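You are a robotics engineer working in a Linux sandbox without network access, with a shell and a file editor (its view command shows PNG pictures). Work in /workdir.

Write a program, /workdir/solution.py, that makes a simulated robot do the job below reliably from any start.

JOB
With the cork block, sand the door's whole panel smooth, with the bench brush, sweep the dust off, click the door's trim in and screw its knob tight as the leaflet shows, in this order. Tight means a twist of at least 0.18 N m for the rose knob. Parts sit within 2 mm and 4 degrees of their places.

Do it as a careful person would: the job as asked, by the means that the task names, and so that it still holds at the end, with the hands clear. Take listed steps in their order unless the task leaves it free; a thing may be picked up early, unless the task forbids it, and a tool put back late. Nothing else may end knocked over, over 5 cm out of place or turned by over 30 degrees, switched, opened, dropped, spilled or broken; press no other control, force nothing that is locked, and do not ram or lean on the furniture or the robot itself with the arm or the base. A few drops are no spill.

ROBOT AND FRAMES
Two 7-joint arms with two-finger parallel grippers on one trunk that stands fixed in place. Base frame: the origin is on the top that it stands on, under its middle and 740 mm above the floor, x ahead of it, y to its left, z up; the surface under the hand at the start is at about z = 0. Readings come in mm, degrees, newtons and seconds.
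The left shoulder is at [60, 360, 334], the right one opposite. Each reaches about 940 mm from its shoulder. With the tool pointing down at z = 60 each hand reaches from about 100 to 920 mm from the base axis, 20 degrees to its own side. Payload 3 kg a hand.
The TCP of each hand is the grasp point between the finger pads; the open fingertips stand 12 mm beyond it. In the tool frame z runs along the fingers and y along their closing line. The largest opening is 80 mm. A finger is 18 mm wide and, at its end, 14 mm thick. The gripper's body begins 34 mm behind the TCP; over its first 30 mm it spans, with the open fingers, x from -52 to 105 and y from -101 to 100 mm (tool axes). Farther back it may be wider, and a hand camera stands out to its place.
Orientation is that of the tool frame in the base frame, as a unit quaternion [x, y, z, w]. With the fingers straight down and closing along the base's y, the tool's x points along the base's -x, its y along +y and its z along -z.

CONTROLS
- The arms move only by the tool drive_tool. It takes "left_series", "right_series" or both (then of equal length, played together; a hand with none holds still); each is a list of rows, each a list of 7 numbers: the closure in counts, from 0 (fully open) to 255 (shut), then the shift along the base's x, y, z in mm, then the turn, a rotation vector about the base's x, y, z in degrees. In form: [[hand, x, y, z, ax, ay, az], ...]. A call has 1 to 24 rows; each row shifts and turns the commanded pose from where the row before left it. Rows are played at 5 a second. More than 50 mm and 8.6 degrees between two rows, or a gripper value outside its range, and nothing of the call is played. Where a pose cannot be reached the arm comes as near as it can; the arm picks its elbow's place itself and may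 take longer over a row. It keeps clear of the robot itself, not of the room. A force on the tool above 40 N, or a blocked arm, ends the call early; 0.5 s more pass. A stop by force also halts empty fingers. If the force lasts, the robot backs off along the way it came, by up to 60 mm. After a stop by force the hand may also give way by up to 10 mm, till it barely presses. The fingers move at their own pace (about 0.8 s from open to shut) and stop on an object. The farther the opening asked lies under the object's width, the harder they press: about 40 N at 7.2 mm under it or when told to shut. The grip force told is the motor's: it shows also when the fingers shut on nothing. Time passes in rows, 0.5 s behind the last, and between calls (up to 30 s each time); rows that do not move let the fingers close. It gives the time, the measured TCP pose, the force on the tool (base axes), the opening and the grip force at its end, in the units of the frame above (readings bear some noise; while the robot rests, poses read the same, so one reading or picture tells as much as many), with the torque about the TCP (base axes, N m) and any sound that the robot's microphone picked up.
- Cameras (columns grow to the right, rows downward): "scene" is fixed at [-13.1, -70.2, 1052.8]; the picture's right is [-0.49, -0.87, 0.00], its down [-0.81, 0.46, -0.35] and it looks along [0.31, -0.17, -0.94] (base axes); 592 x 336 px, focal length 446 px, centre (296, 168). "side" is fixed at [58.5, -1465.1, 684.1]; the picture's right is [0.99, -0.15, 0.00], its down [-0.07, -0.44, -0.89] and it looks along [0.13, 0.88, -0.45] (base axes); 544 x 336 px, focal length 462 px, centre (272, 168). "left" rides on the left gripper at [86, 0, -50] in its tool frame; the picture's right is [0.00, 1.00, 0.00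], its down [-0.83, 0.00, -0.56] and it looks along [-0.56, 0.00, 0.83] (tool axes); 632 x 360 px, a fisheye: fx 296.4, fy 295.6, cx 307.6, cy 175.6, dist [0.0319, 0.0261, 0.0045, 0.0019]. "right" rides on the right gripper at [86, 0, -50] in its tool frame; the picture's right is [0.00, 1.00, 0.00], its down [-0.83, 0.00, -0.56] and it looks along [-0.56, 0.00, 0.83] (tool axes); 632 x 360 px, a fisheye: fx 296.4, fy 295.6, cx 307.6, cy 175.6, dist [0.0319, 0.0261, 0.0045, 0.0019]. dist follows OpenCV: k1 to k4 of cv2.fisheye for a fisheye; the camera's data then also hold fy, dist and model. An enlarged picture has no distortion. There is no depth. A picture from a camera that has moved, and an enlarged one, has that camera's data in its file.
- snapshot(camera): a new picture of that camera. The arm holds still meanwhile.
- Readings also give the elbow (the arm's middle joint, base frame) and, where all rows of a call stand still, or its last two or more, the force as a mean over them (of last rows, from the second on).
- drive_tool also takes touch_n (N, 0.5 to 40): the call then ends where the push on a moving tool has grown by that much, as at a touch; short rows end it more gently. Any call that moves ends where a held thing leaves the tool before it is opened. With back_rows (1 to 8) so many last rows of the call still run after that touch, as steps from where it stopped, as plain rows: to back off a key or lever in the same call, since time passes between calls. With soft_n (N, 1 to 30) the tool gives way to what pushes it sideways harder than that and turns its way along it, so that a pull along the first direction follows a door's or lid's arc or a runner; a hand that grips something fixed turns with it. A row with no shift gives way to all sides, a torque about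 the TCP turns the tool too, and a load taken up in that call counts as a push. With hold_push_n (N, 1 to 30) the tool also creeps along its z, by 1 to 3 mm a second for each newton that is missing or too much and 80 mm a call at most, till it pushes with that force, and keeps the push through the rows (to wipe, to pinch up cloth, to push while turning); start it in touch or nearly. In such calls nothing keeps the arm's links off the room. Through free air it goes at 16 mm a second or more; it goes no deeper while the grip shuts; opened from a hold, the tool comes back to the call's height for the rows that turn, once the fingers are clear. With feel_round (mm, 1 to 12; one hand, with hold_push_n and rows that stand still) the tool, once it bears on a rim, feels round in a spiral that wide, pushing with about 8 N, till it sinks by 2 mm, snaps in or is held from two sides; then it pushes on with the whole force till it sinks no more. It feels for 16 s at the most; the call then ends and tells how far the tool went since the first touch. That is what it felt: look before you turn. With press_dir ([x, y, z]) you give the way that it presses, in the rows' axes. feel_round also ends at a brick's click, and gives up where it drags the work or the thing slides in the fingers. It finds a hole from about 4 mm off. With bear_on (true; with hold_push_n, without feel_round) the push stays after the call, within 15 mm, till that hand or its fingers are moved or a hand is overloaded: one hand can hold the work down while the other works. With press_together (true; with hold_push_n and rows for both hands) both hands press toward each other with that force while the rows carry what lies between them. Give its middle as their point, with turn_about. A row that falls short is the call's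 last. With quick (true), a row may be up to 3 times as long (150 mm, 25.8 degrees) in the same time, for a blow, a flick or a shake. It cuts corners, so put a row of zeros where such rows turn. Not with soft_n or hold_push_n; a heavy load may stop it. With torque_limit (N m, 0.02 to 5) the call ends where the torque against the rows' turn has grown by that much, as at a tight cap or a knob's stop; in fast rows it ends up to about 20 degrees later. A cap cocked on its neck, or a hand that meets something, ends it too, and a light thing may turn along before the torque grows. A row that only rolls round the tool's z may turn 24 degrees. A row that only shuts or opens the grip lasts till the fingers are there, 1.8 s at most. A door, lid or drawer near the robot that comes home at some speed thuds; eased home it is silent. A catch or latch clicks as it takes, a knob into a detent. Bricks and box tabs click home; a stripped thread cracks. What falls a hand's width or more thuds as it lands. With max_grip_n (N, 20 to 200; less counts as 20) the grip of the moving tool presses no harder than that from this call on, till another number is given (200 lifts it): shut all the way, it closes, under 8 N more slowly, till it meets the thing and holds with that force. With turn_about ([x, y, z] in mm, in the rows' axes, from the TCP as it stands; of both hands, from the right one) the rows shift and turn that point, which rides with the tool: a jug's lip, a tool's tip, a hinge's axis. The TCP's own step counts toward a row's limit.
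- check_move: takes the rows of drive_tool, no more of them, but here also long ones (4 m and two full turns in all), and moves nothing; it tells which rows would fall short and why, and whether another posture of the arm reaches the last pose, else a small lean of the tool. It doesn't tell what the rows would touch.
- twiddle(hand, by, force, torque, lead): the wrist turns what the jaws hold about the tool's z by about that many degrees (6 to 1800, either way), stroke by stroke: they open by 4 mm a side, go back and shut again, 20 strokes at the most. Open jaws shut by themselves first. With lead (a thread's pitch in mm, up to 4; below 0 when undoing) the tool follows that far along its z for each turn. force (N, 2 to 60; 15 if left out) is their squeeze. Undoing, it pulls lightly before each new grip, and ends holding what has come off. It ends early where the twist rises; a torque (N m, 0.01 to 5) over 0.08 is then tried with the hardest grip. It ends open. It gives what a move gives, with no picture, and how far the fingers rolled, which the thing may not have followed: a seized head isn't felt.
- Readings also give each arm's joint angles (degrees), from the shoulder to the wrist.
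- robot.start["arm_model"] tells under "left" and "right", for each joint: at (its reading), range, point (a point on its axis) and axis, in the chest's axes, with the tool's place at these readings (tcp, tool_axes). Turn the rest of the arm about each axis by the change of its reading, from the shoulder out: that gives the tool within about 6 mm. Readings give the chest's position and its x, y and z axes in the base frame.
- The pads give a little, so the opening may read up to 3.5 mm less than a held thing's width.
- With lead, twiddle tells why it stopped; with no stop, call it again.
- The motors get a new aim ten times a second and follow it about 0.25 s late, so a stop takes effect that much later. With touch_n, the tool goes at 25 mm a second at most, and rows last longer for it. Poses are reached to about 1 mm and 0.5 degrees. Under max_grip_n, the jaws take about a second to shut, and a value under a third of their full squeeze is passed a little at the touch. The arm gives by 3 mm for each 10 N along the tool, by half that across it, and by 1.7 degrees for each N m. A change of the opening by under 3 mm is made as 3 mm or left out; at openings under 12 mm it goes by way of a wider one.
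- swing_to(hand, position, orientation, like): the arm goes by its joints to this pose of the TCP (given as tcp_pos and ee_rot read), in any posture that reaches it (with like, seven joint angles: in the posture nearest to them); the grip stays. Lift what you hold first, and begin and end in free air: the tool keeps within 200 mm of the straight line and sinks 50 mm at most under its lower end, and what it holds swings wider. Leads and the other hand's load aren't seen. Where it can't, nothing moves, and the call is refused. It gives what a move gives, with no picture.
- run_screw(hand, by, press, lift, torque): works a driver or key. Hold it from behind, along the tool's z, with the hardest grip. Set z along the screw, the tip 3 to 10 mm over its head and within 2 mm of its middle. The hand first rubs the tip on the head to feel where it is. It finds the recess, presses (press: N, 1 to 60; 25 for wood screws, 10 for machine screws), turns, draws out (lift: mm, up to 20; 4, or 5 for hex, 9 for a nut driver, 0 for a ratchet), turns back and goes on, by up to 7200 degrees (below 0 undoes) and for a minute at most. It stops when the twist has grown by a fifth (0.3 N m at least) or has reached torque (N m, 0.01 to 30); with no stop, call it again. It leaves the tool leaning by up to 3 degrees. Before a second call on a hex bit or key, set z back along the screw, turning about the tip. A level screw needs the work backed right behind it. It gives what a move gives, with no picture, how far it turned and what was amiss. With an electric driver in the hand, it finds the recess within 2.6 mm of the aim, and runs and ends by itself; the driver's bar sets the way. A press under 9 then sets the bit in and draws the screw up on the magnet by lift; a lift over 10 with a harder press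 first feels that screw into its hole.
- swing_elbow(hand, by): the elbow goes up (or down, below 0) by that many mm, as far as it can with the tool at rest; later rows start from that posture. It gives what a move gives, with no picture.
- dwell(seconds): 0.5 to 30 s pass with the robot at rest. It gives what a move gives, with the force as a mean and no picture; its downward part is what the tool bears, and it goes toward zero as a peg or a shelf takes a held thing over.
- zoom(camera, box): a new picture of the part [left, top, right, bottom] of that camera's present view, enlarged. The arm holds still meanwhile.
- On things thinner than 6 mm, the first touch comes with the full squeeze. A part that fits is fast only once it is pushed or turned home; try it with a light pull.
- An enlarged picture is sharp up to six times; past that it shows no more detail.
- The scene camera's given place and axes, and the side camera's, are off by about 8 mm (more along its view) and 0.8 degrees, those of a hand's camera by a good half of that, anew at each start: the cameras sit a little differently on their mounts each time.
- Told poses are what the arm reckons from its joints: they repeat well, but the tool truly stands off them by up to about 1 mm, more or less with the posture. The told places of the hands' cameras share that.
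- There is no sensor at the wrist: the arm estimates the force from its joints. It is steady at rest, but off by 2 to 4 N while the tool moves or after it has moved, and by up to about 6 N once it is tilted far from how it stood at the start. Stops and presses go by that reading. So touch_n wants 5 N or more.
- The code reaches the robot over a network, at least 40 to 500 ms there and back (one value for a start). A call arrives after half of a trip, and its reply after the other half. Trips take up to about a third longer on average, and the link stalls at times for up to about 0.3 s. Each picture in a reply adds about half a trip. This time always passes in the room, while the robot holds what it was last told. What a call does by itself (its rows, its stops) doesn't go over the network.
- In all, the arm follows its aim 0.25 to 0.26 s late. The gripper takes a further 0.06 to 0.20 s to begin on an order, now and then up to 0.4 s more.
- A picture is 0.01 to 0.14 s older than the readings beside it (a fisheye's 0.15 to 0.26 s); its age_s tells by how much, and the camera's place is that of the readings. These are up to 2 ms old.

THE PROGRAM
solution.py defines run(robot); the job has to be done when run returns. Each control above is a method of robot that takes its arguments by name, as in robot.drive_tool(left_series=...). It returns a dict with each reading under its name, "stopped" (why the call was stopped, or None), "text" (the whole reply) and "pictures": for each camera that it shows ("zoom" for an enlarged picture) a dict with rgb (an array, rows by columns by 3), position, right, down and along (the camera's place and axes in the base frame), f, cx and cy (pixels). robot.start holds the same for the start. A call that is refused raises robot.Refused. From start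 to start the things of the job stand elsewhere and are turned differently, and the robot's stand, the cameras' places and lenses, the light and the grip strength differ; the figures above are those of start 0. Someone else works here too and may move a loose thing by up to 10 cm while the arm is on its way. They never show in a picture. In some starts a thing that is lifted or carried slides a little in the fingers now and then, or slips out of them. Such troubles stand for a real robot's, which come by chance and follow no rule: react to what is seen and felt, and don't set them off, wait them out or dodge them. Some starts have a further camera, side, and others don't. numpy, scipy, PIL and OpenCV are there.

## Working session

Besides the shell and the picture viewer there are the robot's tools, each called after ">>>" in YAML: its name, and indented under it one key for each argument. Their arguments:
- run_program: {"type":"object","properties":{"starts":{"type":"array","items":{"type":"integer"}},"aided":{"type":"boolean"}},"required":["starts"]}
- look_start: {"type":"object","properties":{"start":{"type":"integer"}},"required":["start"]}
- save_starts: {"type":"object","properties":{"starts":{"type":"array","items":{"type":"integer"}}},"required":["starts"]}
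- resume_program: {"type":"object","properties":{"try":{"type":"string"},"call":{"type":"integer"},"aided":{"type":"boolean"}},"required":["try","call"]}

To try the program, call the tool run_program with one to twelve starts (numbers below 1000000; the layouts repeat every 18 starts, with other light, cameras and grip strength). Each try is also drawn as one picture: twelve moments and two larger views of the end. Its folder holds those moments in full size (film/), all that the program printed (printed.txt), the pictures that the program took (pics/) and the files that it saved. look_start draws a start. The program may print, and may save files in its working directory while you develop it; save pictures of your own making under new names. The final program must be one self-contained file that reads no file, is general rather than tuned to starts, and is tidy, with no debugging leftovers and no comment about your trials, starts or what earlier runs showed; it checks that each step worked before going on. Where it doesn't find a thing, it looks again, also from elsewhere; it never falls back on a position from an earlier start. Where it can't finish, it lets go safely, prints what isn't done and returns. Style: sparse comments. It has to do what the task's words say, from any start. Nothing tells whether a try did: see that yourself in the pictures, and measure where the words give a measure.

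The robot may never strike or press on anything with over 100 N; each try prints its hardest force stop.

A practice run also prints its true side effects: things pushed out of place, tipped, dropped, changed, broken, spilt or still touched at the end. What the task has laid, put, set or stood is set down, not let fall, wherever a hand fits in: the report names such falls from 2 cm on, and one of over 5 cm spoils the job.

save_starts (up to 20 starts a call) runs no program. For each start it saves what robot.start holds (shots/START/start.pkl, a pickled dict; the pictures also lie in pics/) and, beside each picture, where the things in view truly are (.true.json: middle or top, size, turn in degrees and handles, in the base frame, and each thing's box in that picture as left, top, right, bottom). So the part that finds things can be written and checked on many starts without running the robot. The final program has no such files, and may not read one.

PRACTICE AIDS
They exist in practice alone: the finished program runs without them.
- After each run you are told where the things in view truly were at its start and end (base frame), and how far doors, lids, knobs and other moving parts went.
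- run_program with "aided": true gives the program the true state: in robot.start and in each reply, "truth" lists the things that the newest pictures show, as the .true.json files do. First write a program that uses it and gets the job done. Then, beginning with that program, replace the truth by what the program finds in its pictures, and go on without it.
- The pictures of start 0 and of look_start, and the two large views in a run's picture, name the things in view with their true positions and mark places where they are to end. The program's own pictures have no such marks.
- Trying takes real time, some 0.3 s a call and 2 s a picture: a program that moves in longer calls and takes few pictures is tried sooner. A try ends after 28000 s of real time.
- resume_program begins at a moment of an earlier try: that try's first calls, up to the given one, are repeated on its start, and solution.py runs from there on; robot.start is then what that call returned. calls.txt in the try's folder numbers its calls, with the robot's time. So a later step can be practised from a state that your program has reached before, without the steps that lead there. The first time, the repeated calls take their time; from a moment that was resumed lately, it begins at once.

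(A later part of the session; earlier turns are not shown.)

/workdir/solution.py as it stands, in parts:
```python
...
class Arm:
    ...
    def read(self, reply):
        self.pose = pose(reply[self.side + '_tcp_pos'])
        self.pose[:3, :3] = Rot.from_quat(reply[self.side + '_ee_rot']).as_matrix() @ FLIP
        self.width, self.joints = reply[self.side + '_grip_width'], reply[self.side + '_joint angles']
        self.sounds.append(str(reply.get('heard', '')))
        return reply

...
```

>>> resume_program:
  try: "runs/054_start49"
  call: 35
  aided: true

```text
start 49: the program ran to its end; ended at 266 s after 78 calls; force stops 0; side effects: none; picture: runs/061_start49/film.png
truly, at the start (base frame, mm): cork block middle [242.0, -591.0, 20.0], turned -5.0 degrees; rough door paint middle [335.0, -284.0, 31.0], turned -90.0 degrees; bench brush middle [405.0, -577.0, 25.0], turned 28.0 degrees; door dust middle [335.0, -284.0, 31.0], turned -90.0 degrees; leaf backplate middle [493.0, -676.0, 6.0], turned -98.0 degrees; corner rose middle [313.0, 97.0, 10.0], turned -107.0 degrees; corner rose middle [395.0, 70.0, 10.0], turned -121.0 degrees; corner rose middle [486.0, 106.0, 10.0], turned -100.0 degrees; corner rose middle [447.0, 44.0, 10.0], turned -92.0 degrees; long beading strip middle [367.0, -66.0, 8.0], turned 2.0 degrees; long beading strip middle [369.0, -18.0, 8.0], turned -8.0 degrees; short beading strip middle [174.0, 3.0, 8.0], turned -112.0 degrees; short beading strip middle [197.0, 61.0, 8.0], turned -90.0 degrees; rose knob middle [527.0, -487.0, 33.0], turned -99.0 degrees; door leaflet middle [587.0, -199.0, 133.0], turned -92.0 degrees; knob holder middle [527.0, -487.0, 13.0], turned -99.0 degrees
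truly, at the end (base frame, mm): cork block middle [242.0, -591.0, 20.0], turned -5.0 degrees; rough door paint middle [335.0, -284.0, 31.0], turned -90.0 degrees; bench brush middle [386.0, -632.0, 25.0], turned 28.0 degrees; door dust middle [335.0, -284.0, 31.0], turned -90.0 degrees; leaf backplate middle [552.0, -633.0, 6.0], turned -98.0 degrees; corner rose middle [297.0, 41.0, 10.0], turned -106.0 degrees; corner rose middle [395.0, 70.0, 10.0], turned -121.0 degrees; corner rose middle [486.0, 106.0, 10.0], turned -100.0 degrees; corner rose middle [478.0, 12.0, 10.0], turned -92.0 degrees; long beading strip middle [367.0, -66.0, 8.0], turned 2.0 degrees; long beading strip middle [326.0, -11.0, 8.0], turned -8.0 degrees; short beading strip middle [242.0, -25.0, 8.0], turned -112.0 degrees; short beading strip middle [197.0, 61.0, 8.0], turned -90.0 degrees; rose knob middle [527.0, -487.0, 33.0], turned -99.0 degrees; foam roller middle [385.0, 570.0, 50.0], turned 0.0 degrees; rose sleeve middle [285.0, 670.0, 48.0], turned 0.0 degrees
plate [ 496. -676.] -> [ 555. -630.] got (array([ 555., -632.]), 2) [-30.  20.   0.]
brush [ 407. -580.] -> [ 389. -637.] got (array([ 388., -634.]), -1) [-30.  20.  -0.]
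rose [313.  98.] -> [296.  40.] got (array([297.,  42.]), 0) [-60.  20.  -0.]
rose [448.  44.] -> [479.  12.] got (array([480.,  12.]), 1) [-30.  20.  -0.]
short strip [173.   3.] -> [243. -26.] got (array([241., -25.]), 0) [-60.  20.   0.]
long strip [370. -18.] -> [326. -12.] got (array([327., -10.]), 0) [60. 20.  0.]
```

```bash
cd /workdir && cat dev/build.sh && dev/build.sh && wc -l solution.py && awk 'length>120' solution.py | head && python -c "import ast;ast.parse(open('solution.py').read())" && grep -n "open(\|pickle\|\.save\|imwrite" solution.py | head; ls runs | tail -5
```

```text
#!/bin/bash
cd /workdir; cat src/[a-y]_*.py "$@" > solution.py; python3 -c "import ast;ast.parse(open('solution.py').read())"
1402 solution.py
057_start59
058_start59
059_start59
060_start49
061_start49
```

```bash
cd /workdir && cat src/f_job.py
```

```text
class Job:
    def __init__(self, robot):
        self.robot, self.sounds = robot, []
        self.left, self.right = Arm(robot, 'left', self.sounds), Arm(robot, 'right', self.sounds)
        self.arm, self.scene, self.origin = self.right, None, None
        self.last_seen, self.homes, self.dusty_contrast = {}, {}, 0
        # The kind of the thing that has been touched and is not yet known to lie safely again.
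        self.astray = None

    # Getting about

    def other(self):
        return self.left if self.arm is self.right else self.right

    def arms(self, kind=None):
        """The arms that may take a thing, each with the cost of changing to it; a tool has to get back to its place."""
        arms = {self.arm: 0, self.other(): 3}
        if kind in TOOLS and kind in self.homes:
            return {min(arms, key=lambda arm: norm(self.homes[kind][:3, 3] - arm.shoulder)): 0}
        return arms

    def use(self, arm, towards):
        if arm is not self.arm:
            self.travel(self.arm.rest)
            self.arm.straighten(self.arm.rest)
            self.arm = arm
            arm.face(towards)
        return arm

    def travel(self, target):
        """Go to a pose by the lowest of a few routes that keeps clear of everything."""
        arm = self.arm
        points = self.scene.obstacles() if self.scene else np.zeros((0, 3))
        hang = arm.load.hand[2, 3] if arm.load else FINGERTIP
        lane = self.scene.door[0, 3] if self.scene else target[0, 3]
        best = (np.inf, None)
        for level, by_lane in product((60, 85, 130, HIGH - FINGERTIP), (False, True)):
            z = level + hang if by_lane else max(level + hang, arm.pose[2, 3], target[2, 3])
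            stops = [raised(T, max(z - T[2, 3], 0)) for T in (arm.pose, target)]
            if by_lane:
                stops[1:1] = [arm.unfolded(pose((min(lane - T[0, 3], 0), 0, 0)) @ T) for T in stops]
            up, down = arm.path(arm.pose, stops[0], 25), arm.path(stops[-1], target, 25)
            across = [T for a, b in zip(stops, stops[1:]) for T in arm.path(a, b, 30, detour=True)]
            crowds = [crowding(T, BODY_BOXES, points) for T in up + down]
            crowds += [crowding(T, hand_boxes(arm.width), points) for T in across]
            crowds += [crowding(T @ inv(arm.load.hand), [box_of(arm.load.kind)], points) for T in across if arm.load]
            cost = norm(crowds)
            if cost < 0.7 * best[0]:
                best = (cost, up + across + down)
            if cost < 1:
                break
        arm.follow(best[1])

    def back_off(self):
        """After a mishap: put down what is held, and rise clear."""
        arm = self.arm
        if arm.load and not self.snapped():
            try:
                arm.move(raised(arm.pose, 30), 10)
                self.lower(self.origin)
            except Failed:
                if arm.load:
                    arm.move(raised(arm.pose, -arm.pose[2, 3]), 2, touch_n=6)
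        arm.open_to(min(arm.width + 10, 80))
        arm.move(raised(arm.pose, max(130 - arm.pose[2, 3], 0)), 20)
        idle = self.other()
        if apart(idle.pose, idle.rest) > 50:
            idle.move(raised(idle.pose, HIGH - idle.pose[2, 3]))
            idle.move(idle.rest, detour=True)

    def attempt(self, step, tries=6):
        mishaps = (Failed, self.robot.Refused, ValueError, cv2.error)
        for _ in range(tries):
            try:
                if self.astray and not self.snapped():
                    self.retrieve()
                step()
                return True
            except mishaps as trouble:
                print('Trouble:', trouble)
            try:
                self.back_off()
            except mishaps as trouble:
                print('Trouble in backing off:', trouble)
        return False

    # Looking

    def calibrate(self, arm, door, middle, stations, firmness):
        self.use(arm, door[:3, 3]).open_to(80)
        views = []
        for yaw, pitch, distance in stations:
            target = arm.aim(carry(door, (0, middle, 0)), distance, yaw, pitch)
            arm.move(target, detour=True)
            views.append(arm.zoom(carry(door, corners(-95, 95, -182, 132, 0, 0))))
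        arm.move(raised(arm.pose, HIGH - arm.pose[2, 3]))
        door, arm.error = calibrate(views, door, firmness)
        white = np.median(views[0].flat(views[0].logs, door @ pose((0, 134, 0)), (80, 4), 1), (0, 1))
        arm.white = arm.white + white - white[1]
        return door

    def find_door(self):
        for arm in (self.left, self.right):
            arm.move(raised(arm.pose, HIGH - arm.pose[2, 3]))
        for arm in (self.left, self.right):
            arm.move(arm.rest, detour=True)
        arm = self.arm = self.right
        for y in (-330, -60, -560):
            arm.move(arm.unfolded(pose((400, y, HIGH), 0, 25)), detour=True)
            view = arm.snapshot()
            below = pose((*view.eye[:2], DOOR_HEIGHT))
            score, door = match(view, view.blue, door_template(3), below, 420, 3, range(0, 360, 4))
            if score > 0.65:
                break
        else:
            raise Failed('the door was not seen')
        stations = ((0, 30, 300), (0, 0, 330), (70, 10, 330), (60, 35, 280), (-70, 10, 330), (-60, 35, 280))
        door = self.calibrate(arm, door, -25, stations, 0.01)
        scene = Scene(door, [self.left.shoulder, self.right.shoulder])
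        arm.move(pose((door[0, 3] + 80, door[1, 3], HIGH), 0, 10), detour=True)
        scene.feet['door'] = find_feet(arm.snapshot(), door)
        self.calibrate(self.left, door, 20, ((-10, 30, 280), (-30, 10, 330), (-110, 0, 300), (-70, 10, 250)), 1)
        self.scene = scene

    def look_down(self, point, distance, half):
        target = self.arm.aim(point, distance, 0, 34)
        if self.arm.strain(target) > 10:
            target = self.use(self.other(), point).aim(point, distance, 0, 34)
        obstacles = self.scene.obstacles()
        for _ in range(20):
            if clearance(target, hand_boxes(80), obstacles) < 5:
                target = pose((-10, 0, 0)) @ target
        self.travel(target)
        self.arm.straighten(target)
        self.arm.open_to(80)
        return self.arm.zoom(point + corners(-half, half, -half, half, 0, 0))

    def survey(self, spot):
        """Look over the bench from high over a spot given from the door."""
        self.scene.update(self.look_down(np.array([*self.scene.door[:2, 3] + spot, self.scene.floor]), 480, 400), spot)
        self.last_seen.update({thing.kind: spot for thing in self.scene.things})

    def choose(self, kind, places, pitches=PITCHES):
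        """Look for a thing, from one spot after another, until there is a way to take it."""
        def plan_from(spot):
            self.survey(spot)
            return best_plan(self.scene, self.arms(kind), self.scene.candidates(kind), places, pitches=pitches)
        for spot in dict.fromkeys([self.last_seen.get(kind, SPOTS[0]), *SPOTS]):
            plan = plan_from(spot)
            if plan.cost > AWKWARD and kind != 'knob' and self.ease(kind, places, plan.cost):
                plan = plan_from(spot)
            if plan.arm:
                return plan
        raise Failed(f'no {kind} was seen that can be taken')

    def ease(self, kind, places, cost):
        """Lay or slide a thing to where it is easier to take; tells whether there was such a place."""
        scene, arms = self.scene, self.arms(kind)
        seen, things = scene.things, scene.candidates(kind)
        if kind in TRIM:
            spots = scene.free_places(kind, self.arm.pose[:3, 3])
            aside = best_plan(scene, arms, things, spots, pitches=(*PITCHES, -10, -20))
            if aside.cost + 10 < cost:
                self.take(aside)
                self.set_down(aside.place)
                self.astray = None
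                return True
        for thing in things:
            scene.things = [other for other in seen if other is not thing]
            slid = first_easy(scene, arms, kind, scene.slides(kind, thing.pose), places)
            if slid.cost + 25 < cost:
                self.drag(slid.arm, kind, thing.pose, slid.thing.pose)
                return True
        scene.things = seen
        return False

    # Taking and putting down

    def grasp(self, T, grip, above):
        """Lower the open fingers round a thing until they are there or touch something, and lift it."""
        arm, pick = self.arm, T @ grip.hand
        arm.open_to(grip.opening)
        arm.move(raised(pick, above + 7), 25)
        arm.settle(raised(pick, above), np.zeros((1, 3)), 0.5)
        if arm.move(pick, 3, touch_n=12):
            # A finger has landed on something: note that for the next try, and slip past it with less room.
            tips = grid([0], np.array([-1, 1]) * (arm.width / 2 + 7), [-FINGERTIP])
            self.scene.clutter = np.r_[self.scene.clutter, carry(arm.pose, tips)]
            arm.move(raised(arm.pose, 4))
            arm.open_to(min(grip.width + 3, grip.opening))
            if arm.move(pick, 2, touch_n=8):
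                arm.move(raised(arm.pose, 2))
        arm.open_to(0, max_grip_n=200)
        if arm.width < 7:
            raise Failed(f'the fingers did not close on the {grip.kind}')
        self.origin, self.astray = T, grip.kind
        self.homes.setdefault(grip.kind, T @ pose(yaw=angles(grip.hand)[0]))
        x, _, z = carry(inv(pick), arm.pose[:3, 3])
        arm.load = grip._replace(hand=grip.hand @ pose((x, 0, z)), width=arm.width)
        arm.move(raised(arm.pose, 25), 10)

    def take(self, plan):
        """Look closely at the planned thing, grip it and check the grip."""
        arm, thing, grip = self.use(plan.arm, plan.thing.pose[:3, 3]), plan.thing, plan.grip
        self.scene.things = [other for other in self.scene.things if other is not thing]
        arm.open_to(80)
        self.travel(raised(thing.pose @ grip.hand, CLOSE_UP))
        view = arm.zoom(carry(thing.pose, block(np.add(SIZE[thing.kind], (60, 60, 0)))))
        near = [T for _, T in self.scene.find(view, [thing.kind], thing.pose[:3, 3], 100) if apart(T, thing.pose) < 18]
        if not near:
            raise Failed(f'the {thing.kind} is no longer where it was seen')
        yaw = angles(thing.pose)[0]
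        T = pose(near[0][:3, 3], yaw + wrap(angles(near[0])[0] - yaw, 90))
        self.grasp(T, grip, SIZE[thing.kind][2] + 14 - GRIPS[thing.kind][0])
        if not -4.5 < arm.width - grip.width < 1.2 or arm.load.hand[2, 3] - grip.hand[2, 3] > 3:
            raise Failed(f'the {thing.kind} does not sit right in the fingers')

    def lower(self, place):
        """Bring the held thing down on a place until it touches; tells how far over the place that was."""
        target = place @ self.arm.load.hand
        self.travel(raised(target, 22))
        if apart(self.arm.pose, target) > 15:
            raise Failed('the arm does not reach its place')
        self.arm.move(raised(target, -12), 1.5, touch_n=6)
        return self.arm.pose[2, 3] - target[2, 3]

    def release(self):
        arm = self.arm
        arm.open_to(max(arm.load.opening, arm.width + 10))
        arm.move(raised(arm.pose, 60), 15)

    def set_down(self, place):
        self.lower(place)
        self.release()

    # Recovering what has gone astray

    def seek(self, kind, near, tray):
        """Find a thing that may lie any way up, first from high up and then from right over it."""
        scene = self.scene

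        def look(p, distance, reach):
            frame, half = pose((*p[:2], scene.level(p)), angles(tray)[0]), SIZE[kind][0] / 2 + reach
            view = self.look_down(frame[:3, 3], distance, half)
            if kind != 'knob':
                scene.hide(view, [thing for thing in scene.fitted + scene.things if thing.kind in TRIM], 3)
            return find_astray(view, kind, frame, half)
        for p in [near] + [scene.door[:2, 3] + spot for spot in SPOTS[:3]]:
            found = look(p, 450, 220)
            found = found and look(found[0][:3, 3], 280, 45)
            if found:
                T, tilt = found
                return pose((*T[:2, 3], scene.level(T[:3, 3])), angles(T)[0]), tilt
        self.astray = None
        raise Failed(f'the {kind} was not found again')

    def pick_up(self, arm, T, grip):
        self.use(arm, T[:3, 3])
        self.travel(raised(T @ grip.hand, 80))
        self.grasp(T, grip, 45)

    def drag(self, arm, kind, T, goal):
        """Slide a thing along under the shut fingertips."""
        points, middle = self.scene.obstacles(), carry(T, (0, 0, min(SIZE[kind])))

        def cost(hand):
            return arm.strain(raised(hand, 45)) + crowding(hand, hand_boxes(0), points) + angles(hand)[1] / 5
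        top = min((pointing(middle, yaw, pitch) for yaw, pitch in product(range(0, 360, 30), (20, 32, 44))), key=cost)
        self.use(arm, T[:3, 3]).open_to(0)
        self.travel(raised(top, 45))
        arm.move(raised(top, -8), 2, touch_n=6)
        end = goal @ inv(T) @ arm.pose
        for _ in range(3):
            if not arm.follow(arm.path(arm.pose, end, 4), hold_push_n=7, press_dir=[0, 0, -1]):
                break
        arm.move(raised(arm.pose, 40), 10)

    def fetch(self, kind, T, places, preference):
        """Bring a stray thing to one of these places, or just slide it out of a tight spot; gives where it went."""
        plan_for = partial(first_easy, self.scene, self.arms(), kind, table=ASTRAY_GRIPS, preference=preference)
        skews = (0, 22, -22, 45, -45) if kind == 'knob' else (0,)
        plan = plan_for([T @ pose(yaw=skew) for skew in skews], places)
        slid = plan_for(self.scene.slides(kind, T), places) if plan.cost > AWKWARD else plan
        if slid.cost + 25 < plan.cost:
            self.drag(slid.arm, kind, T, slid.thing.pose)
            return slid.thing.pose[:3, 3]
        if not plan.arm:
            raise Failed(f'the {kind} lies where it cannot be taken')
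        self.pick_up(plan.arm, plan.thing.pose, plan.grip)
        self.set_down(plan.place)
        return plan.place[:3, 3]

    def hand_over(self, kind, T):
        """Roll a long thing a quarter turn about its length by passing it from the right hand to the left."""
        giver, taker = self.right, self.left
        shift = min(35, SIZE[kind][0] / 2 - 9)
        self.pick_up(giver, T, make_grip(kind, ASTRAY_GRIPS[kind][0], 0, shift, 0, ASTRAY_GRIPS[kind][3]))
        self.travel(pose(MEETING))
        giver.move(pose(MEETING, roll=45))
        grip, height = make_grip(kind, GRIPS[kind][0], 0, -shift, 0, 15), sum(SIZE[kind][1:]) - giver.width
        target = giver.pose @ inv(giver.load.hand) @ pose((0, -giver.width / 2, height / 2), roll=-90) @ grip.hand
        taker.open_to(grip.opening)
        taker.face(np.add(MEETING, (0, 200, 0)))
        taker.move(target @ pose((0, 0, 90)))
        taker.move(target, 5, touch_n=14)
        taker.open_to(0, max_grip_n=200)
        if taker.width > 7:
            self.arm, taker.load = taker, grip._replace(width=taker.width)
        idle = self.other()
        idle.open_to(min(idle.width + 24, 80))
        idle.move(idle.pose @ pose((0, 0, 90)), 15)
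        idle.move(idle.rest, detour=True)
        self.arm.move(pose(self.arm.pose[:3, 3]))
        self.origin = T @ pose(yaw=180 * (self.arm is taker))

    def scoop_knob(self, T, tilt):
        """Tip the knob till it leans on its stud, from where it can be turned upright; tells whether it is held."""
        arm = self.right
        self.pick_up(arm, T, make_grip('knob', 1.5, 0, 0, 43, 9))
        head = pose((0, 0, HEAD_RADIUS + 2))
        if tilt > LYING:
            self.set_down(T @ head @ pose(pitch=(ON_EDGE if tilt == ON_TOP else LEANING) - tilt) @ inv(head))
            return False
        # The stud of a leaning knob touches early when it is tipped further.
        once, twice = (T @ pose(pitch=k * (LEANING - LYING)) for k in (1, 2))
        if self.lower(once) < 7.5:
            if self.lower(twice) > 7.5:
                self.lower(once)
            self.release()
            return False
        leaning = head @ pose(pitch=LEANING) @ pose((0, 0, -HEAD_HEIGHT))
        self.origin, arm.load = T @ leaning, arm.load._replace(hand=inv(leaning) @ arm.load.hand)
        arm.move(raised(arm.pose, 50), 15)
        return True

    def retrieve(self):
        """Lay the thing that has gone astray on the panel and turn it the right way up; the knob stays in the hand."""
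        kind, near, tray = self.astray, self.arm.pose[:3, 3], self.scene.door @ pose((25, 0, 0), 90)
        for _ in range(10):
            T, tilt = self.seek(kind, near, tray)
            ready = kind in TOOLS and not tilt
            near, on_tray = tray[:3, 3], apart(T, tray) < 35 and (ready or abs(angles(inv(tray) @ T)[0]) < 30)
            if not tilt and (on_tray or kind == 'knob'):
                if self.scene.over_door(T[:3, 3]):
                    self.last_seen[kind] = SPOTS[2]
                return
            if not on_tray:
                places = [(self.scene.door if ready else tray) @ pose(yaw=yaw) for yaw in (0, 180)]
                near = self.fetch(kind, T, places, 40 * (tilt and kind != 'rose'))
            elif kind == 'knob':
                if self.scoop_knob(T, tilt):
                    return
            elif kind == 'rose':
                self.pick_up(self.right, T, make_grip(kind, 1.5, 0, 0, 45, 9))
                self.set_down(tray @ pose((15, 0, 15), 0, -70))
            else:
                self.hand_over(kind, T)
                self.set_down(self.origin)
        raise Failed(f'the {kind} could not be set upright')

    # Sanding and sweeping

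    def inspect_panel(self):
        door = self.scene.door
        self.use(self.right, door[:3, 3])
        view = self.look_down(door[:3, 3], 260, 105)
        if not view.inside(view.project(carry(door, block((2 * PANEL[0], 2 * PANEL[1], 0))))).all():
            raise Failed('the panel could not be looked at')
        return judge_panel(view, door)

    def rub(self, kind, force, strokes):
        """Press a tool on the panel and draw it to and fro between these points; then put it back."""
        door = self.scene.door
        self.take(self.choose(kind, [door]))
        arm = self.arm
        stops = [door @ pose((x, y, 0)) @ arm.load.hand for x, y in [(0, 0)] + strokes]
        self.lower(door)
        arm.press(force, 4)
        catches = 0
        for i in range(1, len(stops), 2):
            line = [raised(T, arm.pose[2, 3] - T[2, 3]) for T in stops[i:i + 2]]
            way = [T for a, b in zip([arm.pose] + line, line) for T in arm.path(a, b, 25)]
            catches += arm.follow(way, hold_push_n=force, press_dir=[0, 0, -1])
            if catches > 2:
                raise Failed(f'the {kind} keeps catching on something')
        arm.move(raised(arm.pose, 25), 10)
        self.set_down(self.homes[kind] @ pose(yaw=angles(arm.load.hand)[0]))
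        self.astray = None

    def sand(self):
        lengthwise = [(x, y) for x in (8, -8) * 4 for y in (72, -72)]
        self.rub('cork block', 12, lengthwise + [(x, y) for y in (-70, 70) for x in (8, -8) * 4])
        ridges, self.dusty_contrast = self.inspect_panel()
        if ridges > 0.06:
            raise Failed('the panel is still rough')

    def sweep(self):
        self.rub('brush', 7, [(x, y) for x in (8, -8) * 2 for y in (95, -95)])
        if self.inspect_panel()[1] < 1.3 * self.dusty_contrast:
            raise Failed('the panel is still dusty')

    # Trim

    def sight(self, mouth):
        """Measure the held part and its pocket in one picture; gives the hand's pose with the part in the mouth."""
        arm, scene = self.arm, self.scene
        size = SIZE[arm.load.kind]
        part = arm.pose @ inv(arm.load.hand)
        view = arm.zoom(np.r_[carry(part, block(size)), carry(mouth, block(np.add(size, (50, 50, -size[2]))))])
        scene.hide(view, scene.fitted, 4)
        outline = -np.clip(view.warm, 0.4, 0.75) - 2 * np.clip(cv2.GaussianBlur(view.yellow, (0, 0), 1.5), 0.12, 0.25)
        stages = [(outline, 7), (outline, 4), (view.blue, 2), (view.blue, 1.2), (view.blue, 0.8)]
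        part, seen = fit_pose(view, stages, partial(box_lines, size), part, (2, 0.5, 3, 0.7, 1, 0.3))
        if agreement(seen) < 0.3:
            raise Failed(f'the {arm.load.kind} sits askew in the fingers')
        scene.hide(view, scene.fitted + [Thing(arm.load.kind, part)], 6)
        empty = [pocket for pocket in POCKETS if all(apart(T, scene.door @ seat(pocket)) > 5 for _, T in scene.fitted)]
        lines = place_lines(inv(mouth) @ scene.door, join([pocket_lines(pocket, 3) for pocket in empty]))
        stages = product([view.blue], (3, 2, 1.2, 0.8))
        mouth, _ = fit_pose(view, stages, lambda _: lines, mouth, (2, 2, 0.3, 0.2, 0.05, 0.05))
        arm.load = arm.load._replace(hand=inv(part) @ view.hand)
        return mouth

    def insert(self, mouth):
        """Set the held part into its pocket; gives the pocket's mouth as it was measured."""
        arm = self.arm
        kind = arm.load.kind
        inward = np.sign(carry(inv(mouth), self.scene.door[:3, 3])[1])
        for _ in range(3):
            self.travel(mouth @ pose((0, 22 * inward * ('strip' in kind), 30)) @ arm.load.hand)
            measured = self.sight(mouth)
            target = measured @ arm.load.hand
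            arm.creep(arm.path(arm.pose, raised(target, 14), 15))
            arm.settle(raised(target, 3), carry(inv(arm.load.hand), block(SIZE[kind])), 0.3)
            if arm.sink(target, POCKET_DEPTH + 2, 0.8):
                return measured
            arm.move(raised(arm.pose, 20), 7)
        raise Failed(f'the {kind} did not go into its pocket')

    def snapped(self):
        heard = ' '.join(self.sounds)
        return heard.rfind('snap') > heard.rfind('pop')

    def click(self, kind, mouth, grip):
        """Press a part that lies in its pocket home with the shut fingertips."""
        arm = self.arm
        arm.open_to(0)
        top = pointing(carry(mouth, (0, 0, box_of(kind)[5] - POCKET_DEPTH)), *angles(mouth @ grip.hand))
        arm.move(raised(top, 10), 15)
        arm.move(raised(top, 3.5), 4)
        if kind == 'plate':
            arm.press(12, 8)
        else:
            for force in (10, 15, 20, 25, 30):
                if not self.snapped():
                    arm.press(force, 4)
            if not self.snapped():
                arm.move(raised(arm.pose, -3), 0.5, touch_n=9)
        proud = arm.pose[2, 3] - top[2, 3]
        arm.move(raised(arm.pose, 35), 10)
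        if not (proud < 2.5 and self.lies_in(mouth, kind) if kind == 'plate' else self.snapped()):
            raise Failed(f'the {kind} did not go home')

    def lies_in(self, mouth, kind):
        """Whether a part that has no catch to be heard is seen in its place."""
        view = self.look_down(mouth[:3, 3], 280, SIZE[kind][0])
        return any(apart(thing.pose, mouth) < 3 for thing in self.scene.find(view, [kind], mouth[:3, 3], 100))

    def fit(self, pocket):
        kind, mouth = pocket[0], self.scene.door @ seat(pocket)
        if not self.snapped():
            plan = self.choose(kind, [mouth @ pose(yaw=yaw) for yaw in range(0, 360, 90 if kind == 'rose' else 180)])
            self.take(plan)
            mouth, grip = self.insert(plan.place), self.arm.load
            self.arm.open_to(grip.width + 10)
            self.arm.move(raised(self.arm.pose, 28), 10)
            self.click(kind, mouth, grip)
        self.astray = None
        self.sounds.clear()
        self.scene.fitted.append(Thing(kind, raised(mouth, -POCKET_DEPTH)))

    # Knob

    def hole(self):
        plate = self.scene.fitted[-1]
        return pose(carry(plate.pose, (0, 0, box_of('plate')[5])))

    def set_knob(self):
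        """Stand the knob's stud in the plate's hole."""
        places = [self.hole() @ pose(yaw=yaw) for yaw in range(0, 360, 15)]
        if self.arm.load:
            place = min(places, key=lambda T: self.arm.strain(T @ self.arm.load.hand))
        elif self.astray and self.lies_in(self.hole(), 'knob'):
            self.astray = None
            return
        else:
            plan = self.choose('knob', places, (*PITCHES, 38))
            self.take(plan)
            place = plan.place
        arm = self.arm
        target = place @ arm.load.hand
        self.travel(raised(target, 15))
        # The fingers centre the knob only along their closing line.
        for slide in (0, 4, -4, 8, -8):
            aim = pose(carry(pose(yaw=angles(target)[0]), (slide, 0, 0))) @ target
            arm.move(raised(arm.pose, max(aim[2, 3] + 10 - arm.pose[2, 3], 0)))
            arm.settle(raised(aim, 7), np.zeros((1, 3)), 0.3)
            if arm.sink(aim, STUD_LENGTH, 4):
                break
        else:
            raise Failed('the knob did not go into its hole')
        arm.open_to(50)
        self.astray = None
        arm.move(raised(arm.pose, 50), 10)

    def screw_knob(self):
        """Run the knob down in long strokes with a light grip, tighten it, and feel that it has come down."""
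        hole = self.hole()
        arm = self.use(self.right, hole[:3, 3])
        grasp = raised(hole, HEAD_HEIGHT - STUD_LENGTH + 4)
        arm.open_to(46)
        self.travel(arm.unfolded(raised(grasp, 220) @ pose(pitch=10)))
        # This near the shoulder the hand only points straight down with the elbow swung aside.
        arm.swing(raised(grasp, 220), 1)
        arm.move(raised(grasp, 25), 25)
        arm.settle(grasp, np.zeros((1, 3)), 0.3)
        for _ in range(20):
            arm.roll(arm.joints[6] + 150)
            arm.open_to(0, max_grip_n=20)
            if abs(arm.width - 2 * HEAD_RADIUS) > 4:
                raise Failed('the fingers did not close on the knob')
            seated = arm.roll(-239, torque_limit=0.3)
            arm.open_to(46, max_grip_n=200)
            if seated and arm.tighten(TWIST):
                break
        else:
            raise Failed('the knob did not come tight')
        arm.open_to(46)
        arm.roll(arm.joints[6] + 75)
        top = raised(hole, SIZE['knob'][2] - STUD_LENGTH + FINGERTIP) @ pose(yaw=angles(arm.pose)[0])
        arm.move(raised(top, 14), 10)
        arm.open_to(0)
        arm.move(raised(top, -3), 0.7, touch_n=7)
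        proud = arm.pose[2, 3] - top[2, 3]
        arm.move(raised(grasp, 220) @ pose(yaw=angles(arm.pose)[0]), 20)
        if proud > 3:
            raise Failed('the knob jammed before it was down')


def run(robot):
    job = Job(robot)
    steps = [('finding the door', job.find_door), ('sanding the panel', job.sand), ('sweeping the dust off', job.sweep)]
    steps += [(f'clicking in a {pocket[0]}', partial(job.fit, pocket)) for pocket in POCKETS]
    steps += [('setting the knob in', job.set_knob), ('screwing the knob tight', job.screw_knob)]
    while steps and job.attempt(steps[0][1]):
        steps.pop(0)
    job.astray = None
    job.attempt(lambda: job.travel(job.arm.rest), 2)
    print('Not done: ' + '; '.join(name for name, _ in steps) if steps else 'The job is done.')
```

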